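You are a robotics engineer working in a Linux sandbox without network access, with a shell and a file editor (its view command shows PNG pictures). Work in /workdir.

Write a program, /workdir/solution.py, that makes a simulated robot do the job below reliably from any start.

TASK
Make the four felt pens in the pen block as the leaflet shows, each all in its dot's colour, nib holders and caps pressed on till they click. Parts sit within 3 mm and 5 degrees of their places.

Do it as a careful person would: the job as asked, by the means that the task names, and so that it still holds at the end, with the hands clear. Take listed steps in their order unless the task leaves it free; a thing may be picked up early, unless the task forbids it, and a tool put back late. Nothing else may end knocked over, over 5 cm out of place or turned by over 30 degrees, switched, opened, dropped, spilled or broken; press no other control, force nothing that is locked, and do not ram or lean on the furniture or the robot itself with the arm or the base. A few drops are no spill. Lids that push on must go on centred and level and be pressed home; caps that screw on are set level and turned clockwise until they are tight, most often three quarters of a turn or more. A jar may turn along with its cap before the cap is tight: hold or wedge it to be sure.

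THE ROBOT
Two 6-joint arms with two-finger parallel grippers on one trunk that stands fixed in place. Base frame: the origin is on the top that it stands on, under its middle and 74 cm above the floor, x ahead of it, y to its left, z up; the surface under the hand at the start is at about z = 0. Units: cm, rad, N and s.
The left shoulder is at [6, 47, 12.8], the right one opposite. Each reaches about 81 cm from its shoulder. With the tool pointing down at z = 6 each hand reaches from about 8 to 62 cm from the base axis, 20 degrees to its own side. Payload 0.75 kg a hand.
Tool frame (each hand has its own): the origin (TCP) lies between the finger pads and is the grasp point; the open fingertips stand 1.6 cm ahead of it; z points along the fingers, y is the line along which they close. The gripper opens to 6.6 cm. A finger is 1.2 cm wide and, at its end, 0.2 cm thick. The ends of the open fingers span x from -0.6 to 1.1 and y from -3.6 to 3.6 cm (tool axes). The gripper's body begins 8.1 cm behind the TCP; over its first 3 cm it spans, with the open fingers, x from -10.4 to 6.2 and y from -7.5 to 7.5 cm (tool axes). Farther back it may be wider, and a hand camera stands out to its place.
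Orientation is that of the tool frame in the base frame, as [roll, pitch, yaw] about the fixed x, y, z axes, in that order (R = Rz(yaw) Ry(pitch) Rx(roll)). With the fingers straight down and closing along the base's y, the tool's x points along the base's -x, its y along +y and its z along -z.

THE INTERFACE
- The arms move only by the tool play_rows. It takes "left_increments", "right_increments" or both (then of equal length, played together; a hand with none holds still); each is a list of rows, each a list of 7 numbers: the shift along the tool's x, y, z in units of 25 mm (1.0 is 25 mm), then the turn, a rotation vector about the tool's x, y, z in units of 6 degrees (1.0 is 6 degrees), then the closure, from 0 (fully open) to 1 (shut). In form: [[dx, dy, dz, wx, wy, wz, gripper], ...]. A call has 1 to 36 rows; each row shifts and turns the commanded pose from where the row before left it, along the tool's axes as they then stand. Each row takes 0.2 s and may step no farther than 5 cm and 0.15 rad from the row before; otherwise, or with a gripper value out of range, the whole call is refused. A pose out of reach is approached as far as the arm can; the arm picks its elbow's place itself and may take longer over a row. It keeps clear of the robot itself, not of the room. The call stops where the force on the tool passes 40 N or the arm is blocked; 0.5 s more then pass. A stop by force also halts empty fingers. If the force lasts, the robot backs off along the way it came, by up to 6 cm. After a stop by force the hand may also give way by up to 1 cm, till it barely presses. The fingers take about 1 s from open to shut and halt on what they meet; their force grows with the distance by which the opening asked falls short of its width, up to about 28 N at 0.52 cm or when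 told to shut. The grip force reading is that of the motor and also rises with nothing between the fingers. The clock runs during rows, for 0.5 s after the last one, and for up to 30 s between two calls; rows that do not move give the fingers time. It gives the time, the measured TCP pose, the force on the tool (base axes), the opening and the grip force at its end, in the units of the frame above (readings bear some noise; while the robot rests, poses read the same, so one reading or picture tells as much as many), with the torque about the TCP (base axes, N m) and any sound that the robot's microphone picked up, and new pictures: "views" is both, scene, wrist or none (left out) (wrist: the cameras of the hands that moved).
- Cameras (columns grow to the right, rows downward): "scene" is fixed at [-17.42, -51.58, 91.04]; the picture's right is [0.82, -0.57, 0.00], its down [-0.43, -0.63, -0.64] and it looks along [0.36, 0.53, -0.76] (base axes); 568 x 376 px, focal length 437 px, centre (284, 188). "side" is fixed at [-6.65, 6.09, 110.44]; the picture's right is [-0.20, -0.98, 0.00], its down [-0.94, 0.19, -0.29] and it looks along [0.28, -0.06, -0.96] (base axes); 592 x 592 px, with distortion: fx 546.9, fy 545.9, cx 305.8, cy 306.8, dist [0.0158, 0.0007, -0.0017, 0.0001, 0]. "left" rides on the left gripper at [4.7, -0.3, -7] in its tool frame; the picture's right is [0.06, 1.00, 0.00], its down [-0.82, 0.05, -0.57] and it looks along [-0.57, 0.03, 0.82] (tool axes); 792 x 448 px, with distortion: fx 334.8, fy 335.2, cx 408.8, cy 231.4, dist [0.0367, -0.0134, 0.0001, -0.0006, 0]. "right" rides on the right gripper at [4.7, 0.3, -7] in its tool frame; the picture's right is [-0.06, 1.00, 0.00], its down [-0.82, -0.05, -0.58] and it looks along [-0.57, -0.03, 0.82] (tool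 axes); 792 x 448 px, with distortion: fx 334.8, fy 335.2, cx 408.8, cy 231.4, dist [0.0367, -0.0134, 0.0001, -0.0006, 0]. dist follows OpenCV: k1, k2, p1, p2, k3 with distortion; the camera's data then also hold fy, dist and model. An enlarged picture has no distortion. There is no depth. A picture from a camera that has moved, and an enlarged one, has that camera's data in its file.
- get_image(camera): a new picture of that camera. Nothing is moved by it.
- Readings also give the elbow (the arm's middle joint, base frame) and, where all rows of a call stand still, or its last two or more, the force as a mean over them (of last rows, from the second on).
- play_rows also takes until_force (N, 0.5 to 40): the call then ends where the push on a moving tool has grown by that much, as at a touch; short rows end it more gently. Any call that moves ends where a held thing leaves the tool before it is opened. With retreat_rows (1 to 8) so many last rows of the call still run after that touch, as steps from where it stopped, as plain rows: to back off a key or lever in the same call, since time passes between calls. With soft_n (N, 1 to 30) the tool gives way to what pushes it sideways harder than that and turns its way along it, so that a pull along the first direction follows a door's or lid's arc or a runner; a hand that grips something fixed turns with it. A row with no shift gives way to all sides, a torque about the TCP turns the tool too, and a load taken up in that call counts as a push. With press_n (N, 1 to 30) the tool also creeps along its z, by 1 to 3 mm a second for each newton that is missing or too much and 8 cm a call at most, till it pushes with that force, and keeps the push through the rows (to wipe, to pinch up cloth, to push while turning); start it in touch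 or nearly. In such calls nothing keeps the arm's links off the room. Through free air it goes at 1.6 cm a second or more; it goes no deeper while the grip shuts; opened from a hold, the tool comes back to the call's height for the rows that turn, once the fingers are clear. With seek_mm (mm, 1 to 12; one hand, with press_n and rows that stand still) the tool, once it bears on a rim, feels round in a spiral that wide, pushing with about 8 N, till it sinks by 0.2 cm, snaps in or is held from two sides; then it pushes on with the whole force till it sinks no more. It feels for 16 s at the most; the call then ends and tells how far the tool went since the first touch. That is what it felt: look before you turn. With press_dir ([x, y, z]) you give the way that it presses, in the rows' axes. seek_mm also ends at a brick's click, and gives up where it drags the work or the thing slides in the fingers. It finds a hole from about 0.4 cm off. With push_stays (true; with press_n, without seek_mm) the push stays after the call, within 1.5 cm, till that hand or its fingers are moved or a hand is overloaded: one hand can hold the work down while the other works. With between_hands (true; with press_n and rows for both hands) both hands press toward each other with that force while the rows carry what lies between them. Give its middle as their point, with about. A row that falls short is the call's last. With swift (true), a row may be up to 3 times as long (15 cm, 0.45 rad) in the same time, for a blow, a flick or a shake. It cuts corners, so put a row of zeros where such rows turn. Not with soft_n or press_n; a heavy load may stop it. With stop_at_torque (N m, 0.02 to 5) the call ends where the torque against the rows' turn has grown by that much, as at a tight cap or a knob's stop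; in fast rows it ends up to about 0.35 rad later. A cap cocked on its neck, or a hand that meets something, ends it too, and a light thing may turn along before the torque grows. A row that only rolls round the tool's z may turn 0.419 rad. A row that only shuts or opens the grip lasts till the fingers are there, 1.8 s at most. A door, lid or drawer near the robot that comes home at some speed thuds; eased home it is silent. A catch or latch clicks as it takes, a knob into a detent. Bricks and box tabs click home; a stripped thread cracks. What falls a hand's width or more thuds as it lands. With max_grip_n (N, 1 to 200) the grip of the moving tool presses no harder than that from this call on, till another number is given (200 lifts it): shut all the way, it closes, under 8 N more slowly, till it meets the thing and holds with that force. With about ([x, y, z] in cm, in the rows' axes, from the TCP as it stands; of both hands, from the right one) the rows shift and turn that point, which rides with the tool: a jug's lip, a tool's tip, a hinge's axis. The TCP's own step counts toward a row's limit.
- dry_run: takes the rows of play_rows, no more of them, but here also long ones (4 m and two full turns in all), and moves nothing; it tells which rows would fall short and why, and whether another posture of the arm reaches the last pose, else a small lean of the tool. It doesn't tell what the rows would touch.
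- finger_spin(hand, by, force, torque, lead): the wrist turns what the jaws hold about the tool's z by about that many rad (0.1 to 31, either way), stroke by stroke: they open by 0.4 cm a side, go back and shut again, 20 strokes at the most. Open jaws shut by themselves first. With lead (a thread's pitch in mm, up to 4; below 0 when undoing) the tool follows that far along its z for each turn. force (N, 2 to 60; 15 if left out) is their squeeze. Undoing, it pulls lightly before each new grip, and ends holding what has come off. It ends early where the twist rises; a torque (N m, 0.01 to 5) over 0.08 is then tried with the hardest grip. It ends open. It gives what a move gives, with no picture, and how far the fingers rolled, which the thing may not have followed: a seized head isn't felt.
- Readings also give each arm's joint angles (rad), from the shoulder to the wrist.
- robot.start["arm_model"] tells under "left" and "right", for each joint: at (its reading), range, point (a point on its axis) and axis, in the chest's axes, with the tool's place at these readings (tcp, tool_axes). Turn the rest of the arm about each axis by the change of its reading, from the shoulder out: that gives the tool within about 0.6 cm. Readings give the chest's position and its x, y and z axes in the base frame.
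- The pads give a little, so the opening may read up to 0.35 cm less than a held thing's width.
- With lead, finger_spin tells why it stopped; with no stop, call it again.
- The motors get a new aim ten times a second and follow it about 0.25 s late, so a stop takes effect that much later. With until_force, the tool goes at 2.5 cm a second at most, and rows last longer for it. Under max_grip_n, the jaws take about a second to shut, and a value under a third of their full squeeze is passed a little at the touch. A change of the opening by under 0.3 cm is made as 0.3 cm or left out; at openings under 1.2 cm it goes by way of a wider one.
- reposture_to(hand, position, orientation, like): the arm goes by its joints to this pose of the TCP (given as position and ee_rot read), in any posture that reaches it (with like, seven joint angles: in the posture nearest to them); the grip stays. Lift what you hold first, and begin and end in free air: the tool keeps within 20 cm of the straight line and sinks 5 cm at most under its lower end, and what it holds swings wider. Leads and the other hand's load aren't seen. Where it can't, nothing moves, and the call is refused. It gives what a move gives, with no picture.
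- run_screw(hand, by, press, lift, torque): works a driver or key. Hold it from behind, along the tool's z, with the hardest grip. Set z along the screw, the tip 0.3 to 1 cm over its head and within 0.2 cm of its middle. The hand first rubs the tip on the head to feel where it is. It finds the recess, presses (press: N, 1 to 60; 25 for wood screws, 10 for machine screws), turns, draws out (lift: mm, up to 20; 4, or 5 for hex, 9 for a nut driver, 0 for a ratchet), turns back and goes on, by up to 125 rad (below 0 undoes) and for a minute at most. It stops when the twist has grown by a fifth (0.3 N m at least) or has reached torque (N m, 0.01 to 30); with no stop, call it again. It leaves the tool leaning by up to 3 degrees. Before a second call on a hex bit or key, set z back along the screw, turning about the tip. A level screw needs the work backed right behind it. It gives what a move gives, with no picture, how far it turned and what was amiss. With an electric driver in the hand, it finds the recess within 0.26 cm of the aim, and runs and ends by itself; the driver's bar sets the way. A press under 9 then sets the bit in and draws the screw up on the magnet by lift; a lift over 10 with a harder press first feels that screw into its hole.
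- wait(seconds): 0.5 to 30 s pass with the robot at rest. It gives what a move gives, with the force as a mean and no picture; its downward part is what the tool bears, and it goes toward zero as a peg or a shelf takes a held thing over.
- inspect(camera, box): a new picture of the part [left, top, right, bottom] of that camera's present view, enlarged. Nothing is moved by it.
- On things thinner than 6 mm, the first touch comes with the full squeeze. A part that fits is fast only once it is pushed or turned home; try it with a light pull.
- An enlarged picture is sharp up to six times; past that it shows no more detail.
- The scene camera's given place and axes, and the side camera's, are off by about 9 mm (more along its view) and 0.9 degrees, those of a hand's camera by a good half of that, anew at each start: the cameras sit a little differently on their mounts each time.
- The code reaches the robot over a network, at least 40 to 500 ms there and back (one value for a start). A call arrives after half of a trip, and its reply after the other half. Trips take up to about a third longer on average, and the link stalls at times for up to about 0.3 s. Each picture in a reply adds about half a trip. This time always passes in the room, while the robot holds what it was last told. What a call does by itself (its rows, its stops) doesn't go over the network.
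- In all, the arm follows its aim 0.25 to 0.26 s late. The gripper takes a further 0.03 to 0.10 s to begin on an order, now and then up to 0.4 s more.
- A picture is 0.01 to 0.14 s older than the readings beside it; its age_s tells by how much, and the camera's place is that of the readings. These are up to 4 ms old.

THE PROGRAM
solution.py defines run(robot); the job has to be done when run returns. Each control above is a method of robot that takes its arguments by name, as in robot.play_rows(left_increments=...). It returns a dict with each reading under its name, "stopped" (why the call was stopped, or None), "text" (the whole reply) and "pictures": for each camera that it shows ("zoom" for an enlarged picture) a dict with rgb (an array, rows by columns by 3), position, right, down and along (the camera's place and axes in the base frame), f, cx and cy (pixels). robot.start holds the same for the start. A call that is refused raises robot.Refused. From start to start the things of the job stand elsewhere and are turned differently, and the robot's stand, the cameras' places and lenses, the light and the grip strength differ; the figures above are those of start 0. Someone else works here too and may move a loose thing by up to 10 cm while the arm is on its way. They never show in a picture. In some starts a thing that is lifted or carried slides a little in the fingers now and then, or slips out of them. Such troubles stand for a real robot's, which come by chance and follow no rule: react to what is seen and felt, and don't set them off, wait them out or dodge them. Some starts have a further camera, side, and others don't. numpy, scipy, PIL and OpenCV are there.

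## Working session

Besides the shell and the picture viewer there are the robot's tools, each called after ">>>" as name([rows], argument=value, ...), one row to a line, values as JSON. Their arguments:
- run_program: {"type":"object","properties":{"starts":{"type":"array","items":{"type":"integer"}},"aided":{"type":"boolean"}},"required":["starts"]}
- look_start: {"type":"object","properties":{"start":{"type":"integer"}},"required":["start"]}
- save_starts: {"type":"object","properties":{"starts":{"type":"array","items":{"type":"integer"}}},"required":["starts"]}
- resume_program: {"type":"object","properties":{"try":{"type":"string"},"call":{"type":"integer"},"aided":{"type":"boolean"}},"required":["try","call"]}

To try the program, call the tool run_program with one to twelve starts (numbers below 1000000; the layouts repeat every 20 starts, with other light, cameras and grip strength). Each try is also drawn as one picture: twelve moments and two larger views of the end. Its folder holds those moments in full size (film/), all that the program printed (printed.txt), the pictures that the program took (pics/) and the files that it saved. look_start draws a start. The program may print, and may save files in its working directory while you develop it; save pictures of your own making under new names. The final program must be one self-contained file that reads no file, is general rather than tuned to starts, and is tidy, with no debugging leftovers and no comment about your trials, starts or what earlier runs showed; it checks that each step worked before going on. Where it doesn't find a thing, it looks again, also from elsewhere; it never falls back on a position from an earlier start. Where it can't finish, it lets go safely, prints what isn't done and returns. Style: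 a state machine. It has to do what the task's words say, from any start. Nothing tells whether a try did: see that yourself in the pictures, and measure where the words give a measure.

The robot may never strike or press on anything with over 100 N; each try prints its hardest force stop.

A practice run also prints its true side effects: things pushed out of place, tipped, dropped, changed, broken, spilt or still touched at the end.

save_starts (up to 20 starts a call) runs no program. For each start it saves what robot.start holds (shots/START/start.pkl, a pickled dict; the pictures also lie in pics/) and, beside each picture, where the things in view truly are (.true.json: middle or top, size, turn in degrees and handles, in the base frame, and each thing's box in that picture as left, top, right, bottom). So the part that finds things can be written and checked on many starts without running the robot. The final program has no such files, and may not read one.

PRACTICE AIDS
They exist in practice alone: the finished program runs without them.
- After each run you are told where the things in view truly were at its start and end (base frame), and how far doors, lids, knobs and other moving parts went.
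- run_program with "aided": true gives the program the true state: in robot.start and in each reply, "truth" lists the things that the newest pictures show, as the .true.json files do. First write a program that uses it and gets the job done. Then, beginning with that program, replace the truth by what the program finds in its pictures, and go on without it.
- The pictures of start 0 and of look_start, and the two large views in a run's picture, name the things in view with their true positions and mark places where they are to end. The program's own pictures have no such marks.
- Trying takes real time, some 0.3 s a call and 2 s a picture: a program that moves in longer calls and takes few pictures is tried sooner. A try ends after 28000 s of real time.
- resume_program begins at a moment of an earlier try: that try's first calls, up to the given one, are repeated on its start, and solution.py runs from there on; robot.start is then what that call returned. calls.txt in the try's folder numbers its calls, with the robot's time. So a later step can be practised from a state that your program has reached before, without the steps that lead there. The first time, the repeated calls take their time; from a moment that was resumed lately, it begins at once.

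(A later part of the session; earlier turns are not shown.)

```bash
cd /workdir; cat src/g_cell.py src/z_debug.py
```

```text
# ---------------------------------------------------------------- the work cell

# Where to look from: arm, place relative to the block, distance and line of sight.
STATIONS = [("left", (0, 31), 34, (0.4, 0.2, -1)), ("left", (0, 31), 34, (-0.1, -0.3, -1)),
            ("left", (14, 12), 34, (0.5, -0.1, -1)), ("left", (-4, 4), 32, (0.1, -0.4, -1)),
            ("right", (14, -12), 36, (0.4, 0.1, -1)), ("right", (-8, -20), 36, (0, 0, -1)),
            ("right", (0, -34), 32, (0.3, 0.2, -1)), ("right", (0, -42), 36, (-0.1, 0, -1)),
            ("right", (18, -38), 36, (0.4, 0, -1)),
            ("right", (8, -55), 36, (0.2, -0.3, -1)), ("right", (22, -50), 36, (0.5, -0.2, -1)),
            ("right", (-12, -5), 34, (0, 0.3, -1)), ("right", (8, 0), 30, (0, 0.3, -1)),
            ("right", (22, -25), 34, (0.3, 0.3, -1)), ("right", (-8, -45), 34, (-0.3, 0, -1)),
            ("left", (0, 35), 30, (0.5, -0.3, -1)), ("left", (-12, 10), 34, (0, -0.3, -1)),
            ("left", (0, 22), 32, (0.1, -0.5, -1)), ("left", (15, 35), 36, (0.3, 0, -1)),
            ("left", (-14, 22), 34, (-0.2, -0.2, -1)), ("left", (24, 22), 36, (0.4, -0.2, -1))]
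FIRST_STATIONS = 9

# Heights over the barrel's foot: of each part's lower end when it is home, of the rim that
# this end has to pass, and of the top of what is there before it.
SEAT = {"barrel": 0.0, "core": 0.35, "holder": 8.1, "cap": 9.68}
RIM = {"barrel": 3.0, "core": 8.9, "holder": 8.9, "cap": 10.9}
TOP = {"barrel": 3.0, "core": 8.9, "holder": 10.15, "cap": 12.58}


class Cell:
    """The arms and all that is known of the table: moving about, looking and planning."""

    def __init__(self, robot):
        self.arms = {name: Arm(robot, name) for name in ("left", "right")}
        self.room = Room(self.arms.values())
        self.dots = COLOURS
        self.views = []
        self.loose, self.seated = {}, {}
        self.failures, self.detours = Counter(), Counter()
        self.part = self.hold = self.in_hand = None

    def parts(self):
        return list(self.loose.values()) + list(self.seated.values())

    def missing(self):
        return [key for key in itertools.product(KINDS, COLOURS)
                if key not in self.loose and key not in self.seated]

    def pen(self, colour):
        """Where the foot of a colour's barrel belongs."""
        hole = apply(block_pose(self.room.block), BLOCK_MARKS[4 + self.dots.index(colour)])
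        return hole - RIM["barrel"] * UP

    def seat(self, part):
        return part.copy(frame(origin=self.pen(part.colour) + SEAT[part.kind] * UP))

    def held(self, pose=None):
        """The part in the fingers, at the present tool pose or at another."""
        return self.part.copy((self.hold.arm.pose() if pose is None else pose) @ self.in_hand)

    def obstacles(self, arm, around=None):
        """What an arm has to keep off, except a part that it works on and the pen under that."""
        other, = (other for other in self.arms.values() if other is not arm)
        hand = other.pose(PARKED)
        parts = [part for part in self.parts() if around is None or part.key != around.key
                 and (part.colour != around.colour or length((part.middle - around.middle)[:2]) > 1)]
        return self.room.obstacles() + [Rod(hand[:3, 3], -hand[:3, 2], 25, 12)] + parts

    def spheres(self, arm):
        if self.in_hand is None or arm is not self.hold.arm:
            return hand_spheres(arm.opening)
        load = self.part.spheres()
        return hand_spheres(arm.opening, np.c_[apply(self.in_hand, load[:, :3]), load[:, 3]])

    def travel(self, arm, goal):
        """Take an arm to joint readings along a clear path, the other arm waiting at its side."""
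        for other in self.arms.values():
            if other is not arm and goal is not PARKED and np.abs(other.q - PARKED).max() > 0.1:
                self.travel(other, PARKED)
        path = find_path(arm, goal, self.obstacles(arm), self.spheres(arm))
        if path is None:
            raise Setback(f"the {arm.name} arm has no clear path")
        arm.sweep(path)

    def look_at(self, arm, target, distance, sight, span=None):
        """A picture of a place, along a line of sight as near to the given one as can be.

        With a span, it is enlarged to show so much round the place.
        """
        target = np.array(target, float)
        q, lines = viewpoints(arm, target, distance, self.obstacles(arm), self.spheres(arm))
        if not len(q):
            return None
        cost = (np.arccos(np.clip(lines @ unit(np.array(sight, float)), -1, 1))
                + 0.06 * np.abs(q - arm.q).sum(1) + 0.08 * np.abs(q[:, 3]))
        self.travel(arm, q[np.argmin(cost)])
        self.views.append(arm.look(target[None], span) if span else arm.look())
        return self.views[-1]

    def visit(self, station, aside):
        name, place, distance, sight = station
        target = np.r_[self.room.block[:2] + place, 2] + aside
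        self.look_at(self.arms[name], target, distance, np.add(sight, aside / 12))

    def search(self, views, witnesses):
        """Look for missing parts in some views and check them in others; gives doubtful finds."""
        doubtful = []
        for group, view, colour in itertools.product((LONG, SHORT), views, COLOURS):
            kinds = [kind for kind in group if (kind, colour) in self.missing()]
            guesses = list(candidates(view, colour, kinds, self.parts(), self.room.floors))
            found = [confirm(part, witnesses, self.parts()) for part in guesses]
            for part, score in sorted(found, key=lambda pair: -pair[1]):
                if score > 0.58 and self.is_new(part):
                    self.loose[part.key] = part
                elif score > 0.3:
                    doubtful.append((part, score))
        return [part for part, _ in sorted(doubtful, key=lambda pair: -pair[1])]

    def is_new(self, part):
        return (part.key in self.missing()
                and all(other.distance(part.middle) > 0.3 for other in self.parts()))

    def look_closer(self, doubtful, examined):
        """Settle doubtful finds by enlarged views, except at places already examined."""
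        for part in doubtful:
            if (self.is_new(part) and len(examined) < 8
                    and all(length(part.middle - place) > 3 for place in examined)):
                examined.append(part.middle)
                arm = self.arms["left" if part.middle[1] > self.room.block[1] else "right"]
                views = [self.look_at(arm, part.middle, 27, sight, 3 + part.height / 2)
                         for sight in ((0.7, 0.4, -1), (-0.1, -0.7, -1), (-0.1, 0.7, -1))]
                views = [view for view in views if view]
                self.search(views, views)
                note("closer", part, part.middle, part.key in self.loose)

    def options(self, part, choices, rise=4.0):
        """Those of some holds that work on a part where it is: cost and tool pose for each."""
        found = {}
        for arm in self.arms.values():
            own = [hold for hold in choices if hold.arm is arm]
            if own:
                poses, costs = tool_poses(part, own, self.obstacles(arm, part), rise)
                found.update({hold: (cost, pose) for hold, cost, pose in zip(own, costs, poses)
                              if np.isfinite(cost)})
        return found

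    def seat_options(self, part, choices):
        return self.options(self.seat(part), choices, TOP[part.kind] - SEAT[part.kind] + 1.5)

    def best_hold(self, part, *ends):
        """The cheapest hold that is among the options at all ends of a way: cost and hold."""
        costs = [(hold.cost + 2 * self.failures[part.key, hold.style]
                  + sum(end[hold][0] for end in ends), hold)
                 for hold in ends[0] if all(hold in end for end in ends)]
        return min(costs, key=lambda pair: pair[0], default=(np.inf, None))

    def direct_way(self, part):
        """Cheapest way to carry a part straight to its seat: cost, hold and tool pose."""
        picks = self.options(part, [hold for arm in self.arms.values()
                                    for hold in fitting_holds(arm, part)])
        cost, hold = self.best_hold(part, picks, self.seat_options(part, picks))
        return cost, hold, hold and picks[hold][1]

    def free_spots(self, part):
        """Places on the bare table where a part could wait, well apart from each other."""
        x, y = grid(np.arange(12, 46, 2.0), self.room.block[1] + np.arange(-32, 32, 2.0))
        spots = np.c_[x, y, 0 * x + 1.5]
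        solids = self.obstacles(self.arms["left"], part)
        gap = np.min([solid.distance(spots) + 5 * getattr(solid, "table", False)
                      - getattr(solid, "floor", False) for solid in solids], 0)
        gap = np.where(self.room.chart.at(spots) > 0, gap, 0) - part.height / 2
        merit = np.minimum(gap, 4) - 0.1 * length(spots[:, :2] - self.room.block[:2])
        for _ in range(8):
            best = np.argmax(np.where(gap > 0.8, merit, -np.inf))
            if gap[best] > 0.8:
                yield spots[best] * [1, 1, 0]
            gap[length(spots - spots[best]) < 8] = 0

    def detour(self, part, picks):
        """Cheapest way to lay a part down so that it can go to its seat: cost, hold and place."""
        rests = list(stances(part.kind, part.colour, 0.0, 12))[part.long:]
        seats = self.seat_options(part, [hold for arm in self.arms.values()
                                         for hold in fitting_holds(arm, rests[-1])])
        best = np.inf, None, None
        for spot in self.free_spots(part):
            for rest in rests:
                rest = rest.copy(shifted(rest.pose, spot))
                cost, hold = self.best_hold(part, picks, self.options(rest, picks))
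                if cost < best[0]:
                    cost += self.best_hold(part, self.options(rest, seats), seats)[0]
                    best = min(best, (cost, hold, rest), key=lambda way: way[0])
            if best[0] < 6 + self.best_hold(part, picks)[0]:
                break
        return best




# ---- development aids
import pickle, time
np.set_printoptions(precision=2, suppress=True, linewidth=200, floatmode='fixed')
VIEWS, MOVES, NOTES, JOB = [], [], open('notes.txt', 'w'), []
def note(*words):
    print('v%d' % (len(VIEWS) - 1), *[('%.2f' % w if isinstance(w, (float, np.floating)) else w) for w in words], file=NOTES, flush=True)
_view_init = View.__init__
def _init(self, arm, picture):
    _view_init(self, arm, picture)
    j = JOB[0]
    VIEWS.append(dict(target=j.target, name=arm.name, q=arm.q.copy(), opening=arm.opening, tag=STATE[0],
                      picture={k: v for k, v in picture.items() if k != 'rgb'},
                      parts=[(p.kind, p.colour, p.pose) for p in j.parts()], in_hand=j.in_hand,
                      part=j.part and (j.part.kind, j.part.colour)))
View.__init__ = _init
_send = Arm.send
def _send2(self, aims):
    q0 = self.q
    try: _send(self, aims)
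    finally: MOVES.append(dict(name=self.name, q0=q0, q=self.q, aims=joints_for(inverse(self.base) @ np.array(aims)), text=self.text, force=self.force, v=len(VIEWS), tag=STATE[0]))
_listen = Arm.listen
def _listen2(self, reply):
    _listen(self, reply); self.text = reply.get('text', '')
    for h in re.findall('heard.*|.*leant.*', self.text): note(h)
Arm.listen = _listen2
Arm.send = _send2
STATE = ['']
def _wrap(name):
    f = getattr(Job, name)
    def g(self):
        STATE[0] = name
        if not JOB: JOB.append(self)
        if name in ('pick', 'survey', 'lay_down', 'recover', 'inspect', 'finish'): note('==', name, self.part if name not in ('choose', 'survey') else '', 'cpu %.0f' % time.process_time(),
             '%s lean %d roll %d h %.1f' % (self.hold.arm.name, self.hold.lean, self.hold.roll, self.hold.height) if name == 'pick' else '')
        return f(self)
    setattr(Job, name, g)
for _n in ('prepare', 'calibrate', 'survey', 'choose', 'pick', 'align', 'insert', 'inspect', 'press', 'lower', 'check', 'lay_down', 'recover', 'finish'):
    if hasattr(Job, _n): _wrap(_n)
def dump(job):
    r = job.room
    pickle.dump(dict(views=VIEWS, block=r.block, room=(r.rack, r.mat, r.leaflet, r.walls), moves=MOVES,
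                     cal=[a.calibration for a in job.arms.values()], start=dict(job.arms['left'].robot.start)), open('log.pkl', 'wb'))
    note('cpu', time.process_time())
```

```bash
cd /workdir; cat src/h_job.py
```

```text
# ---------------------------------------------------------------- the job

PATIENCE = 8
SNUG = (0.15, 0.03, 0.15, 0.015, 0.05)
SLID = (0.5, 0.03, 0.7, 0.015, 0.2)
UPRIGHT = (0.2, 0.2, 0.2, 0.015, 0.015)
POKES = np.vstack([np.zeros((2, 3)), 0.15 * circle(6), 0.3 * circle(8)])


class Job(Cell):
    """The state machine. Each state is a method that returns the next one."""

    def __init__(self, robot):
        super().__init__(robot)
        self.pick_pose = self.place_pose = self.rest = self.target = None
        self.setbacks = Counter()
        self.surveys = self.inspections = self.retries = 0
        self.clicked = set()

    def run(self):
        state = self.prepare
        while state:
            try:
                state = state()
            except Setback as setback:
                note("SETBACK", setback)
                print(f"Setback: {setback}.")
                key = self.part and self.part.key
                self.setbacks[key] += 1
                self.failures[key, self.hold and self.hold.style] += 1
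                self.retries += 1
                give_up = self.setbacks.total() > 3 * PATIENCE or self.retries > PATIENCE
                state = None if give_up else self.recover
        self.finish()

    # ---- getting to know the table

    def prepare(self):
        """Raise both arms and find the block."""
        for arm in self.arms.values():
            arm.sweep([np.r_[arm.q[0], FOLDED, arm.q[3:]], PARKED])
            arm.anchor()
        for name, y in (("left", -2), ("right", -8), ("left", 8), ("right", -18)):
            view = self.look_at(self.arms[name], [30, y, 4], 37, [0.4, 0, -1])
            self.room.block = view and find_block(view, (30, -5, 0), (14, 26, 0.3))
            if self.room.block is not None:
                return self.calibrate
        raise Setback("the pen block is not to be seen")

    def calibrate(self):
        """Look at the block from many sides to learn where hands and cameras truly are."""
        views = []
        for arm in self.arms.values():
            target = apply(block_pose(self.room.block), [-1.2, 0, 0])
            q, lines = viewpoints(arm, target, 26, self.obstacles(arm), self.spheres(arm),
                                  np.arange(8) * np.pi / 4, 4.0)
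            q = q[(lines[:, 2] < -0.7) & (np.abs(q[:, 3]) < 1.8)]
            chosen = [q[np.argmin(np.abs(q[:, 3:] - [0, 1.2, 0]).sum(1))]]
            while len(chosen) < 8:
                apart = length((q[:, None] - np.array(chosen)) * [2, 1.5, 1.5, 1, 1, 0.5]).min(1)
                chosen.append(q[np.argmax(apart)])
            own = []
            while chosen:
                self.travel(arm, chosen.pop(np.argmin([np.abs(c - arm.q).max() for c in chosen])))
                own.append(arm.look())
            arm.fingertips = find_fingertips(own)
            views += own
        for _ in range(3):
            self.room.block, count = calibrate_on_block(views, self.room.block)
        if count < 11:
            raise Setback("the arms could not be calibrated")
        self.views += views
        for view in self.views:
            view.update()
        self.dots = read_dots(views, self.room.block)
        return self.survey

    def survey(self):
        """Look over the table, from other places each time, until all parts are found."""
        aside = np.zeros(3) if not self.surveys else 3 * turn(2, 2.4 * self.surveys)[:, 0]
        self.surveys += 1
        for station in STATIONS[:FIRST_STATIONS]:
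            self.visit(station, aside)
        self.room.map(self.views)
        self.loose = {}
        pens = self.review_pens() if self.surveys > 1 else []
        doubtful, examined = self.search(self.views[::-1], self.views), []
        self.search_pens(pens)
        self.look_closer(doubtful, examined)
        for station in STATIONS[FIRST_STATIONS:]:
            if self.missing():
                self.visit(station, aside)
                self.look_closer(self.search(self.views[-1:], self.views), examined)
        note("found", self.missing(), self.room.rack, self.room.mat, self.room.leaflet, self.room.walls)
        return self.choose

    def review_pens(self):
        """Look at the pens from both sides and strike off what has gone; gives the views."""
        middle = np.r_[self.room.block[:2], 9.0]
        views = [self.look_at(self.arms[name], middle, 26, [1, side, -0.9])
                 for name, side in (("left", -0.5), ("right", 0.5))]
        views = [view for view in views if view]
        for colour in COLOURS:
            for key in [(kind, colour) for kind in KINDS[::-1] if (kind, colour) in self.seated]:
                if self.find_on_pen(key, views, 0.3):
                    break
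                del self.seated[key]
                self.clicked.discard(key)
        return views

    def search_pens(self, views):
        """Look for missing parts on the pens; a holder or cap that has not clicked is loose."""
        for colour in COLOURS:
            for key in [(kind, colour) for kind in KINDS if (kind, colour) not in self.seated]:
                part = key in self.missing() and self.find_on_pen(key, views, 0.55)
                if part and (part.long or key in self.clicked):
                    self.seated[key] = self.seat(part)
                    continue
                if part:
                    self.loose[key] = part
                break

    def find_on_pen(self, key, views, least_score):
        """A part as the views show it at its seat or just above, or None."""
        seat = self.seat(Part(*key, None))
        part, score = self.measure_upright(seat, views, seat.height)
        x, y, z = part.ends[1] - seat.ends[1]
        note("review", part, score, np.array([x, y, z]))
        return part if score > least_score and np.hypot(x, y) < 0.8 and -0.45 < z < 1.1 else None

    def measure_upright(self, part, views, pivot):
        """Fit a part that should stand in or on a pen; gives it and how well the views agree."""
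        part = part.copy()
        floor = self.pen(part.colour)[2] + 0.2 + RIM["core" if part.kind == "core" else "barrel"]
        score = refine(part, views, (0.3, 0.3, 0.3, 0.015, 0.015), self.parts(), 0.6, floor, pivot)
        sharpen(part, views, UPRIGHT, pivot, self.parts(), floor)
        return part, score

    # ---- taking a part

    def due(self):
        """The parts of the leaflet's present step, for the pen farthest from their arm first."""
        spent = self.setbacks + self.detours
        for kind in KINDS:
            colours = [colour for colour in self.dots if (kind, colour) not in self.seated
                       and all(spent[any_kind, colour] < PATIENCE for any_kind in KINDS)]
            if colours:
                order = colours[::-1] if kind in LONG else colours
                return [(kind, colour) for colour in order]
        return []

    def choose(self):
        """Take a part that can go straight to its pen, else one that can be laid down better."""
        self.part = self.hold = self.rest = None
        self.views = []
        due = self.due()
        if not due:
            return self.inspect
        ways = []
        for part in [self.loose[key] for key in due if key in self.loose]:
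            ways.append((*self.direct_way(part), part, None))
            if ways[-1][0] < 7:
                break
        else:
            for *_, part, _ in list(ways):
                picks = self.options(part, [hold for arm in self.arms.values()
                                            for hold in holds(arm, part, range(0, 181, 15))])
                cost, hold, rest = self.detour(part, picks)
                cost += 2 + 5 * self.detours[part.key]
                ways.append((cost, hold, hold and picks[hold][1], part, rest))
        cost, *way = min(ways, key=lambda way: way[0], default=(np.inf,))
        note("ways", [round(float(w[0]), 1) for w in ways])
        if not np.isfinite(cost):
            self.part = Part(*due[0], None)
            self.setbacks[due[0]] += 1
            raise Setback(f"the {self.part} is {'out of reach' if ways else 'not to be seen'}")
        self.hold, self.pick_pose, self.part, self.rest = way
        return self.pick

    def pick(self):
        """Measure the part from two distances, grip it and lift it."""
        arm, part, grip = self.hold.arm, self.part, self.hold.pose
        known = self.pick_pose @ inverse(grip)
        doubt = np.array([0.4, 0.4, 0.3, 0.02, 0.02] if part.standing else [0.3, 0.4, 0.4, 0.1, 0.06])
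        arm.grip(2 * part.radius + SPARE_OPENING)
        self.travel(arm, arm.solve(self.pick_pose @ frame(origin=-6 * UP)))
        for closer in (False, True):
            if closer:
                arm.glide(part.pose @ grip @ frame(origin=-2.5 * UP))
            views = [arm.look(part.ends)]
            part.pose = known
            score = refine(part, views, doubt, self.parts(), 0.6, sunk(part))
            if score < 0.42 or part.kind == "cap" and wrong_way_round(part, views):
                note("pick", score)
                raise Setback(f"the {part} is not where it was")
            strength = sharpen(part, views, 0.6 * doubt, self.hold.height, self.parts(), sunk(part))
        note("pick", score, strength, part.middle - part.copy(known).middle, part.axis)
        on_pen = self.on_pen(part)
        if on_pen:
            self.place_pose, self.target = part.pose @ grip, self.measure_pen(views)
        arm.settle(part.pose @ grip, GRIP_DEPTH * UP, 0.13, 3)
        self.in_hand = frame(inverse(grip)[:3, :3], apply(inverse(arm.pose()), part.at(0)) * [1, 0, 1])
        note("settled", apply(inverse(arm.pose()), part.at(0)) - inverse(grip)[:3, 3], arm.load)
        arm.grip(0.0)
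        arm.send([arm.aim] * 2)
        if not self.holding():
            raise Setback(f"the {part} is not in the fingers")
        del self.loose[part.key]
        self.retries = 0
        if on_pen:
            self.measure_held(arm.look(self.held().ends))
            return self.insert
        way_out = unit(part.axis * part.axis[2]) if part.standing else UP
        arm.glide(shifted(arm.pose(), 4.0 * way_out), force=0)
        return self.lay_down if self.rest else self.align

    def on_pen(self, part):
        """Whether a holder or cap is so far over its pen that it stays there by itself."""
        x, y, z = part.at(0) - self.pen(part.colour)
        return not part.long and part.axis[2] > 0.9 and np.hypot(x, y) < 0.8 and 7 < z < TOP[part.kind] - 0.5

    def holding(self):
        return (self.in_hand is not None and self.hold.arm.closure == 1
                and abs(self.hold.arm.opening + 0.17 - 2 * self.part.radius) < 0.55)

    def measure_held(self, view):
        """Find how the part sits in the fingers, searching wider if it has slid; gives how far."""
        if not self.holding():
            raise Setback(f"the {self.part} has left the fingers")
        before = self.part.copy(self.in_hand)
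        pivot = apply(inverse(self.in_hand), GRIP_DEPTH * UP)[2]

        def fit(slide, *doubts):
            part = before.copy(before.pose @ frame(origin=slide * UP))
            for doubt in doubts:
                strength = sharpen(part, [view], doubt, pivot - slide, held=True)
            moved = length(part.ends - before.ends).max()
            return strength - 0.02 * moved, moved, part.pose

        fits = [fit(0, SNUG)]
        if fits[0][0] < 0.55 or fits[0][1] > 0.4:
            fits += [fit(slide, SLID, SNUG) for slide in (0, -1, 1)]
        strength, moved, in_hand = max(fits, key=lambda fit: fit[0])
        note("held", strength, len(fits), twist(frame(), inverse(self.in_hand) @ in_hand)[:5])
        if strength < 0.35:
            raise Setback(f"the {self.part} cannot be made out in the fingers")
        self.in_hand, self.hold.pose = in_hand, inverse(in_hand)
        return moved

    def lay_down(self):
        """Set the part on a free spot, turned so that it can be taken up in a better way."""
        arm = self.hold.arm
        self.detours[self.part.key] += 1
        self.measure_held(arm.look(self.held().ends))
        if self.rest is None or not self.options(self.rest, [self.hold]):
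            self.rest = self.detour(self.part, {self.hold: (0, None)})[2] or self.part
        options = self.options(self.rest, [self.hold])
        pose = options[self.hold][1] if options else self.pick_pose
        self.travel(arm, arm.solve(shifted(pose, 4 * UP)))
        arm.glide(shifted(pose, 0.6 * UP))
        arm.glide(shifted(pose, -0.25 * UP), 0.3, force=0)
        if not self.holding():
            raise Setback(f"the {self.part} has left the fingers")
        self.loose[self.part.key] = self.held()
        self.let_go()
        return self.choose

    def let_go(self):
        arm = self.hold.arm
        arm.grip(2 * self.part.radius + SPARE_OPENING)
        self.in_hand = None
        arm.glide(arm.pose() @ frame(origin=-5 * UP), force=0)

    # ---- fitting it

    def over(self, height):
        """Tool pose that holds the part upright over the target, its lower end at a height."""
        planned = (self.place_pose @ self.in_hand)[:3, :3]
        upright = from_rotvec(np.cross(planned[:, 2], UP)) @ planned
        return frame(upright, self.target + height * UP) @ inverse(self.in_hand)

    def lookouts(self):
        """Two tool poses beside the pen from which the camera sees its top past the held part."""
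        arm, kind = self.hold.arm, self.part.kind
        hover = self.over(TOP[kind] + 1.5)
        offsets = np.vstack([radius * circle(16) + rise * UP
                             for radius in (2.0, 3.0, 4.5, 6.0, 8.0) for rise in (0, 2.5)])
        poses = shifted(hover, offsets)
        heights = (3.0,) if kind == "barrel" else (TOP[kind] - 0.5, TOP[kind] - 2.5)
        marks = np.vstack([self.target + 1.2 * circle(8) + height * UP for height in heights])
        rows = arm.pixels(poses, marks)[0][..., 1]
        seen = (rows > 15) & (rows < 185)
        others = [part for part in self.seated.values() if part.colour != self.part.colour]
        for index, pose in enumerate(poses):
            for part in others + [self.held(pose)]:
                seen[index] &= part.hits(apply(pose, arm.mount[:3, 3]), marks)[0] > 1
        merit = seen.mean(1) - 0.04 * np.abs(offsets).sum(1) - 5 * (arm.room(arm.solve(poses)) < 0)
        obstacles, spheres = self.obstacles(arm), self.spheres(arm)
        needed = min(0.8, clearance(obstacles, hover[None], spheres)[0] - 0.1)
        for share in (0.25, 0.5, 0.75, 1.0):
            merit -= 2 * (clearance(obstacles, shifted(hover, share * offsets), spheres, 1.0) < needed)
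        first = np.argmax(merit)
        second = np.argmax(merit + 0.1 * np.minimum(length((offsets - offsets[first])[:, :2]), 4))
        note("lookouts", offsets[first], merit[first], offsets[second], merit[second])
        return poses[second], poses[first]

    def measure_hole(self, views):
        """Where the barrel's foot belongs, from the dots and holes near it."""
        block, foot = block_pose(self.room.block), self.pen(self.part.colour)
        information, pull, count = np.eye(3) / 0.3**2, np.zeros(3), 0
        for view in views:
            for index, pixel in zip(*trace_marks(view, block)):
                mark, ray = apply(block, BLOCK_MARKS[index]), unit(view.ray(pixel))
                weight = (np.eye(3) - np.outer(ray, ray)) / (0.02 + 0.005 * length(mark - foot)) ** 2
                information += weight
                pull += weight @ (view.eye - mark)
                count += 1
        note("hole", count, np.linalg.solve(information, pull))
        if count < 2:
            raise Setback("the block's holes are not where they were")
        return foot + np.linalg.solve(information, pull)

    def measure_pen(self, views):
        """Where the foot of an upright pen would be whose top is where the views show it."""
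        top = self.seated["holder" if self.part.kind == "cap" else "barrel", self.part.colour]
        pivot = RIM[self.part.kind] - SEAT[top.kind]
        top, score = self.measure_upright(top, views, pivot)
        foot = top.at(pivot) - RIM[self.part.kind] * UP
        note("pen", score, foot - self.pen(top.colour), top.axis)
        if score < 0.35:
            raise Setback(f"the {top} is not where it was")
        return foot

    def align(self):
        """Carry the part to its pen and measure both from the posture in which they will meet."""
        arm, kind = self.hold.arm, self.part.kind
        options = self.seat_options(self.part, [self.hold])
        if not options:
            return self.lay_down
        self.place_pose, self.target = options[self.hold][1], self.pen(self.part.colour)
        views = []
        for pose in self.lookouts():
            if views:
                arm.glide(self.over(TOP[kind] + 1.5))
                arm.glide(pose)
            else:
                self.travel(arm, arm.solve(pose))
            marks = self.target + np.array([[0, 0, TOP[kind]], [0, 0, TOP[kind] - 3]])
            views.append(arm.look(np.vstack([self.held().ends, marks]), 2.0))
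            if self.measure_held(views[-1]) > 0.9:
                return self.align
        self.target = self.measure_hole(views) if kind == "barrel" else self.measure_pen(views)
        arm.glide(self.over(TOP[kind] + 1.5))
        arm.glide(self.over(TOP[kind] + 0.7))
        self.measure_held(arm.look(self.held().ends))
        return self.insert

    def tip(self):
        """The held part's lower end, relative to the target."""
        return self.held().at(0) - self.target

    def pass_rim(self, rim, depth):
        """Lower the part past a rim by so much at least, trying round about if it lands on it."""
        arm = self.hold.arm
        for offset in POKES:
            arm.settle(shifted(self.over(rim + 0.4), offset), self.in_hand[:3, 3], (0.08, 0.08, 0.25), 4)
            above = self.tip() - rim * UP
            arm.glide(shifted(self.over(rim - 0.8), offset), 0.3, force=0)
            note("poke", rim, above, self.tip() - rim * UP, arm.load)
            if self.tip()[2] < rim - depth:
                self.target = self.target + offset
                return
            arm.glide(shifted(self.over(rim + 0.4), offset), 0.6, force=0)
            self.measure_held(arm.look(self.held().ends))
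        raise Setback(f"the {self.part} does not go in")

    def insert(self):
        """Start the part into its hole or onto its neck; a holder first has to pass the core."""
        arm, kind = self.hold.arm, self.part.kind
        arm.clicks = 0
        if not self.part.long and not self.on_pen(self.held()):
            self.pass_rim(TOP[kind], 0.38)
        if kind != "cap":
            self.pass_rim(RIM[kind], 0.38 if self.part.long else 0.1)
        return self.lower if self.part.long else self.press

    def lower(self):
        """Let a barrel or core down to the bottom; a core drops the last bit if it is held low."""
        arm, part = self.hold.arm, self.part
        height = SEAT[part.kind]
        if part.kind == "core":
            fingers = apply(self.hold.pose, hand_spheres(2 * part.radius)[:, :3])
            lowest = fingers[length(fingers[:, :2]) < 1.6, 2].min(initial=part.height)
            height = max(height, TOP["core"] + 0.5 - lowest)
        arm.glide(self.over(height), 0.7, force=0)
        note("seat", height, self.tip() - height * UP, arm.load)
        if self.tip()[2] > height + 0.6:
            raise Setback(f"the {part} sticks on its way in")
        self.let_go()
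        return self.check

    def press(self):
        """Push a holder or cap down harder and harder till it clicks."""
        arm, part = self.hold.arm, self.part
        height = SEAT[part.kind]
        arm.glide(self.over(height), 0.4, force=0)
        note("seat", self.tip() - height * UP, arm.load, arm.clicks)
        for force in (6, 10, 14, 18, 22, 26, 30):
            if arm.clicks or arm.load > 32:
                break
            goal = self.over(min(height, self.tip()[2] - 0.3))
            arm.follow(np.tile(arm.solve(goal), (3, 1)), force)
            note("press", force, self.tip() - height * UP, arm.load, arm.clicks)
        if arm.clicks:
            self.clicked.add(part.key)
        arm.ease_off()
        if part.key not in self.clicked:
            raise Setback(f"the {part} did not click")
        self.let_go()
        return self.check

    def check(self):
        """See that the part stays where it belongs."""
        due = self.part.copy(frame(origin=self.target + SEAT[self.part.kind] * UP))
        seen, score = self.measure_upright(due, [self.hold.arm.look(due.ends)], due.height - 1)
        note("check", score, seen.middle - due.middle, seen.axis)
        if score < 0.3 or length(seen.middle - due.middle) > 0.7:
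            raise Setback(f"the {due} is not in its place")
        self.seated[due.key] = self.seat(due)
        self.retries = 0
        return self.choose

    def inspect(self):
        """A last look at all pens; what is amiss is taken up again."""
        count = len(self.seated)
        self.inspections += 1
        self.review_pens()
        return self.survey if len(self.seated) < count and self.inspections < 3 else None

    # ---- setbacks

    def recover(self):
        """Get the hand free, then go on with the part if it is still held, else look again."""
        if self.room.chart is None:
            return self.prepare
        if self.holding() and not self.on_pen(self.held()):
            arm, held = self.hold.arm, self.held()
            self.loose.pop(held.key, None)
            x, y, z = held.at(0) - self.pen(held.colour)
            rise = TOP[held.kind] + 1.5 - z if np.hypot(x, y) < 1.5 else 5 - held.ends[:, 2].min()
            if rise > 0:
                arm.glide(shifted(arm.pose(), rise * UP), force=0)
            if self.retries > 1:
                self.rest = None
            return self.lay_down if self.rest or self.retries > 1 else self.align
        if self.in_hand is not None:
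            self.let_go()
        self.part = self.hold = None
        self.views = []
        return self.survey

    def set_down(self):
        """Lower what is held till it bears on something, and let go of it."""
        arm = self.hold.arm
        while self.held().ends[:, 2].min() > 0:
            goal = shifted(arm.pose(), -UP)
            arm.glide(goal, 0.5, force=0)
            if arm.pose()[2, 3] > goal[2, 3] + 0.5:
                break
        self.let_go()

    def finish(self):
        """Leave the hands empty and clear of the work, and report."""
        steps = [self.lay_down, self.set_down] if self.holding() and not self.on_pen(self.held()) else []
        for step in steps + [self.let_go]:
            with suppress(Setback):
                if self.in_hand is not None:
                    step()
        for arm in self.arms.values():
            with suppress(Setback):
                self.travel(arm, PARKED)
        undone = [f"{colour} {kind}" for kind in KINDS for colour in COLOURS
                  if (kind, colour) not in self.seated]
        print("Not done: " + ", ".join(undone) if undone else "All four pens are made.")


def run(robot):
    job = Job(robot)
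    try:
        job.run()
    finally:
        dump(job)
```

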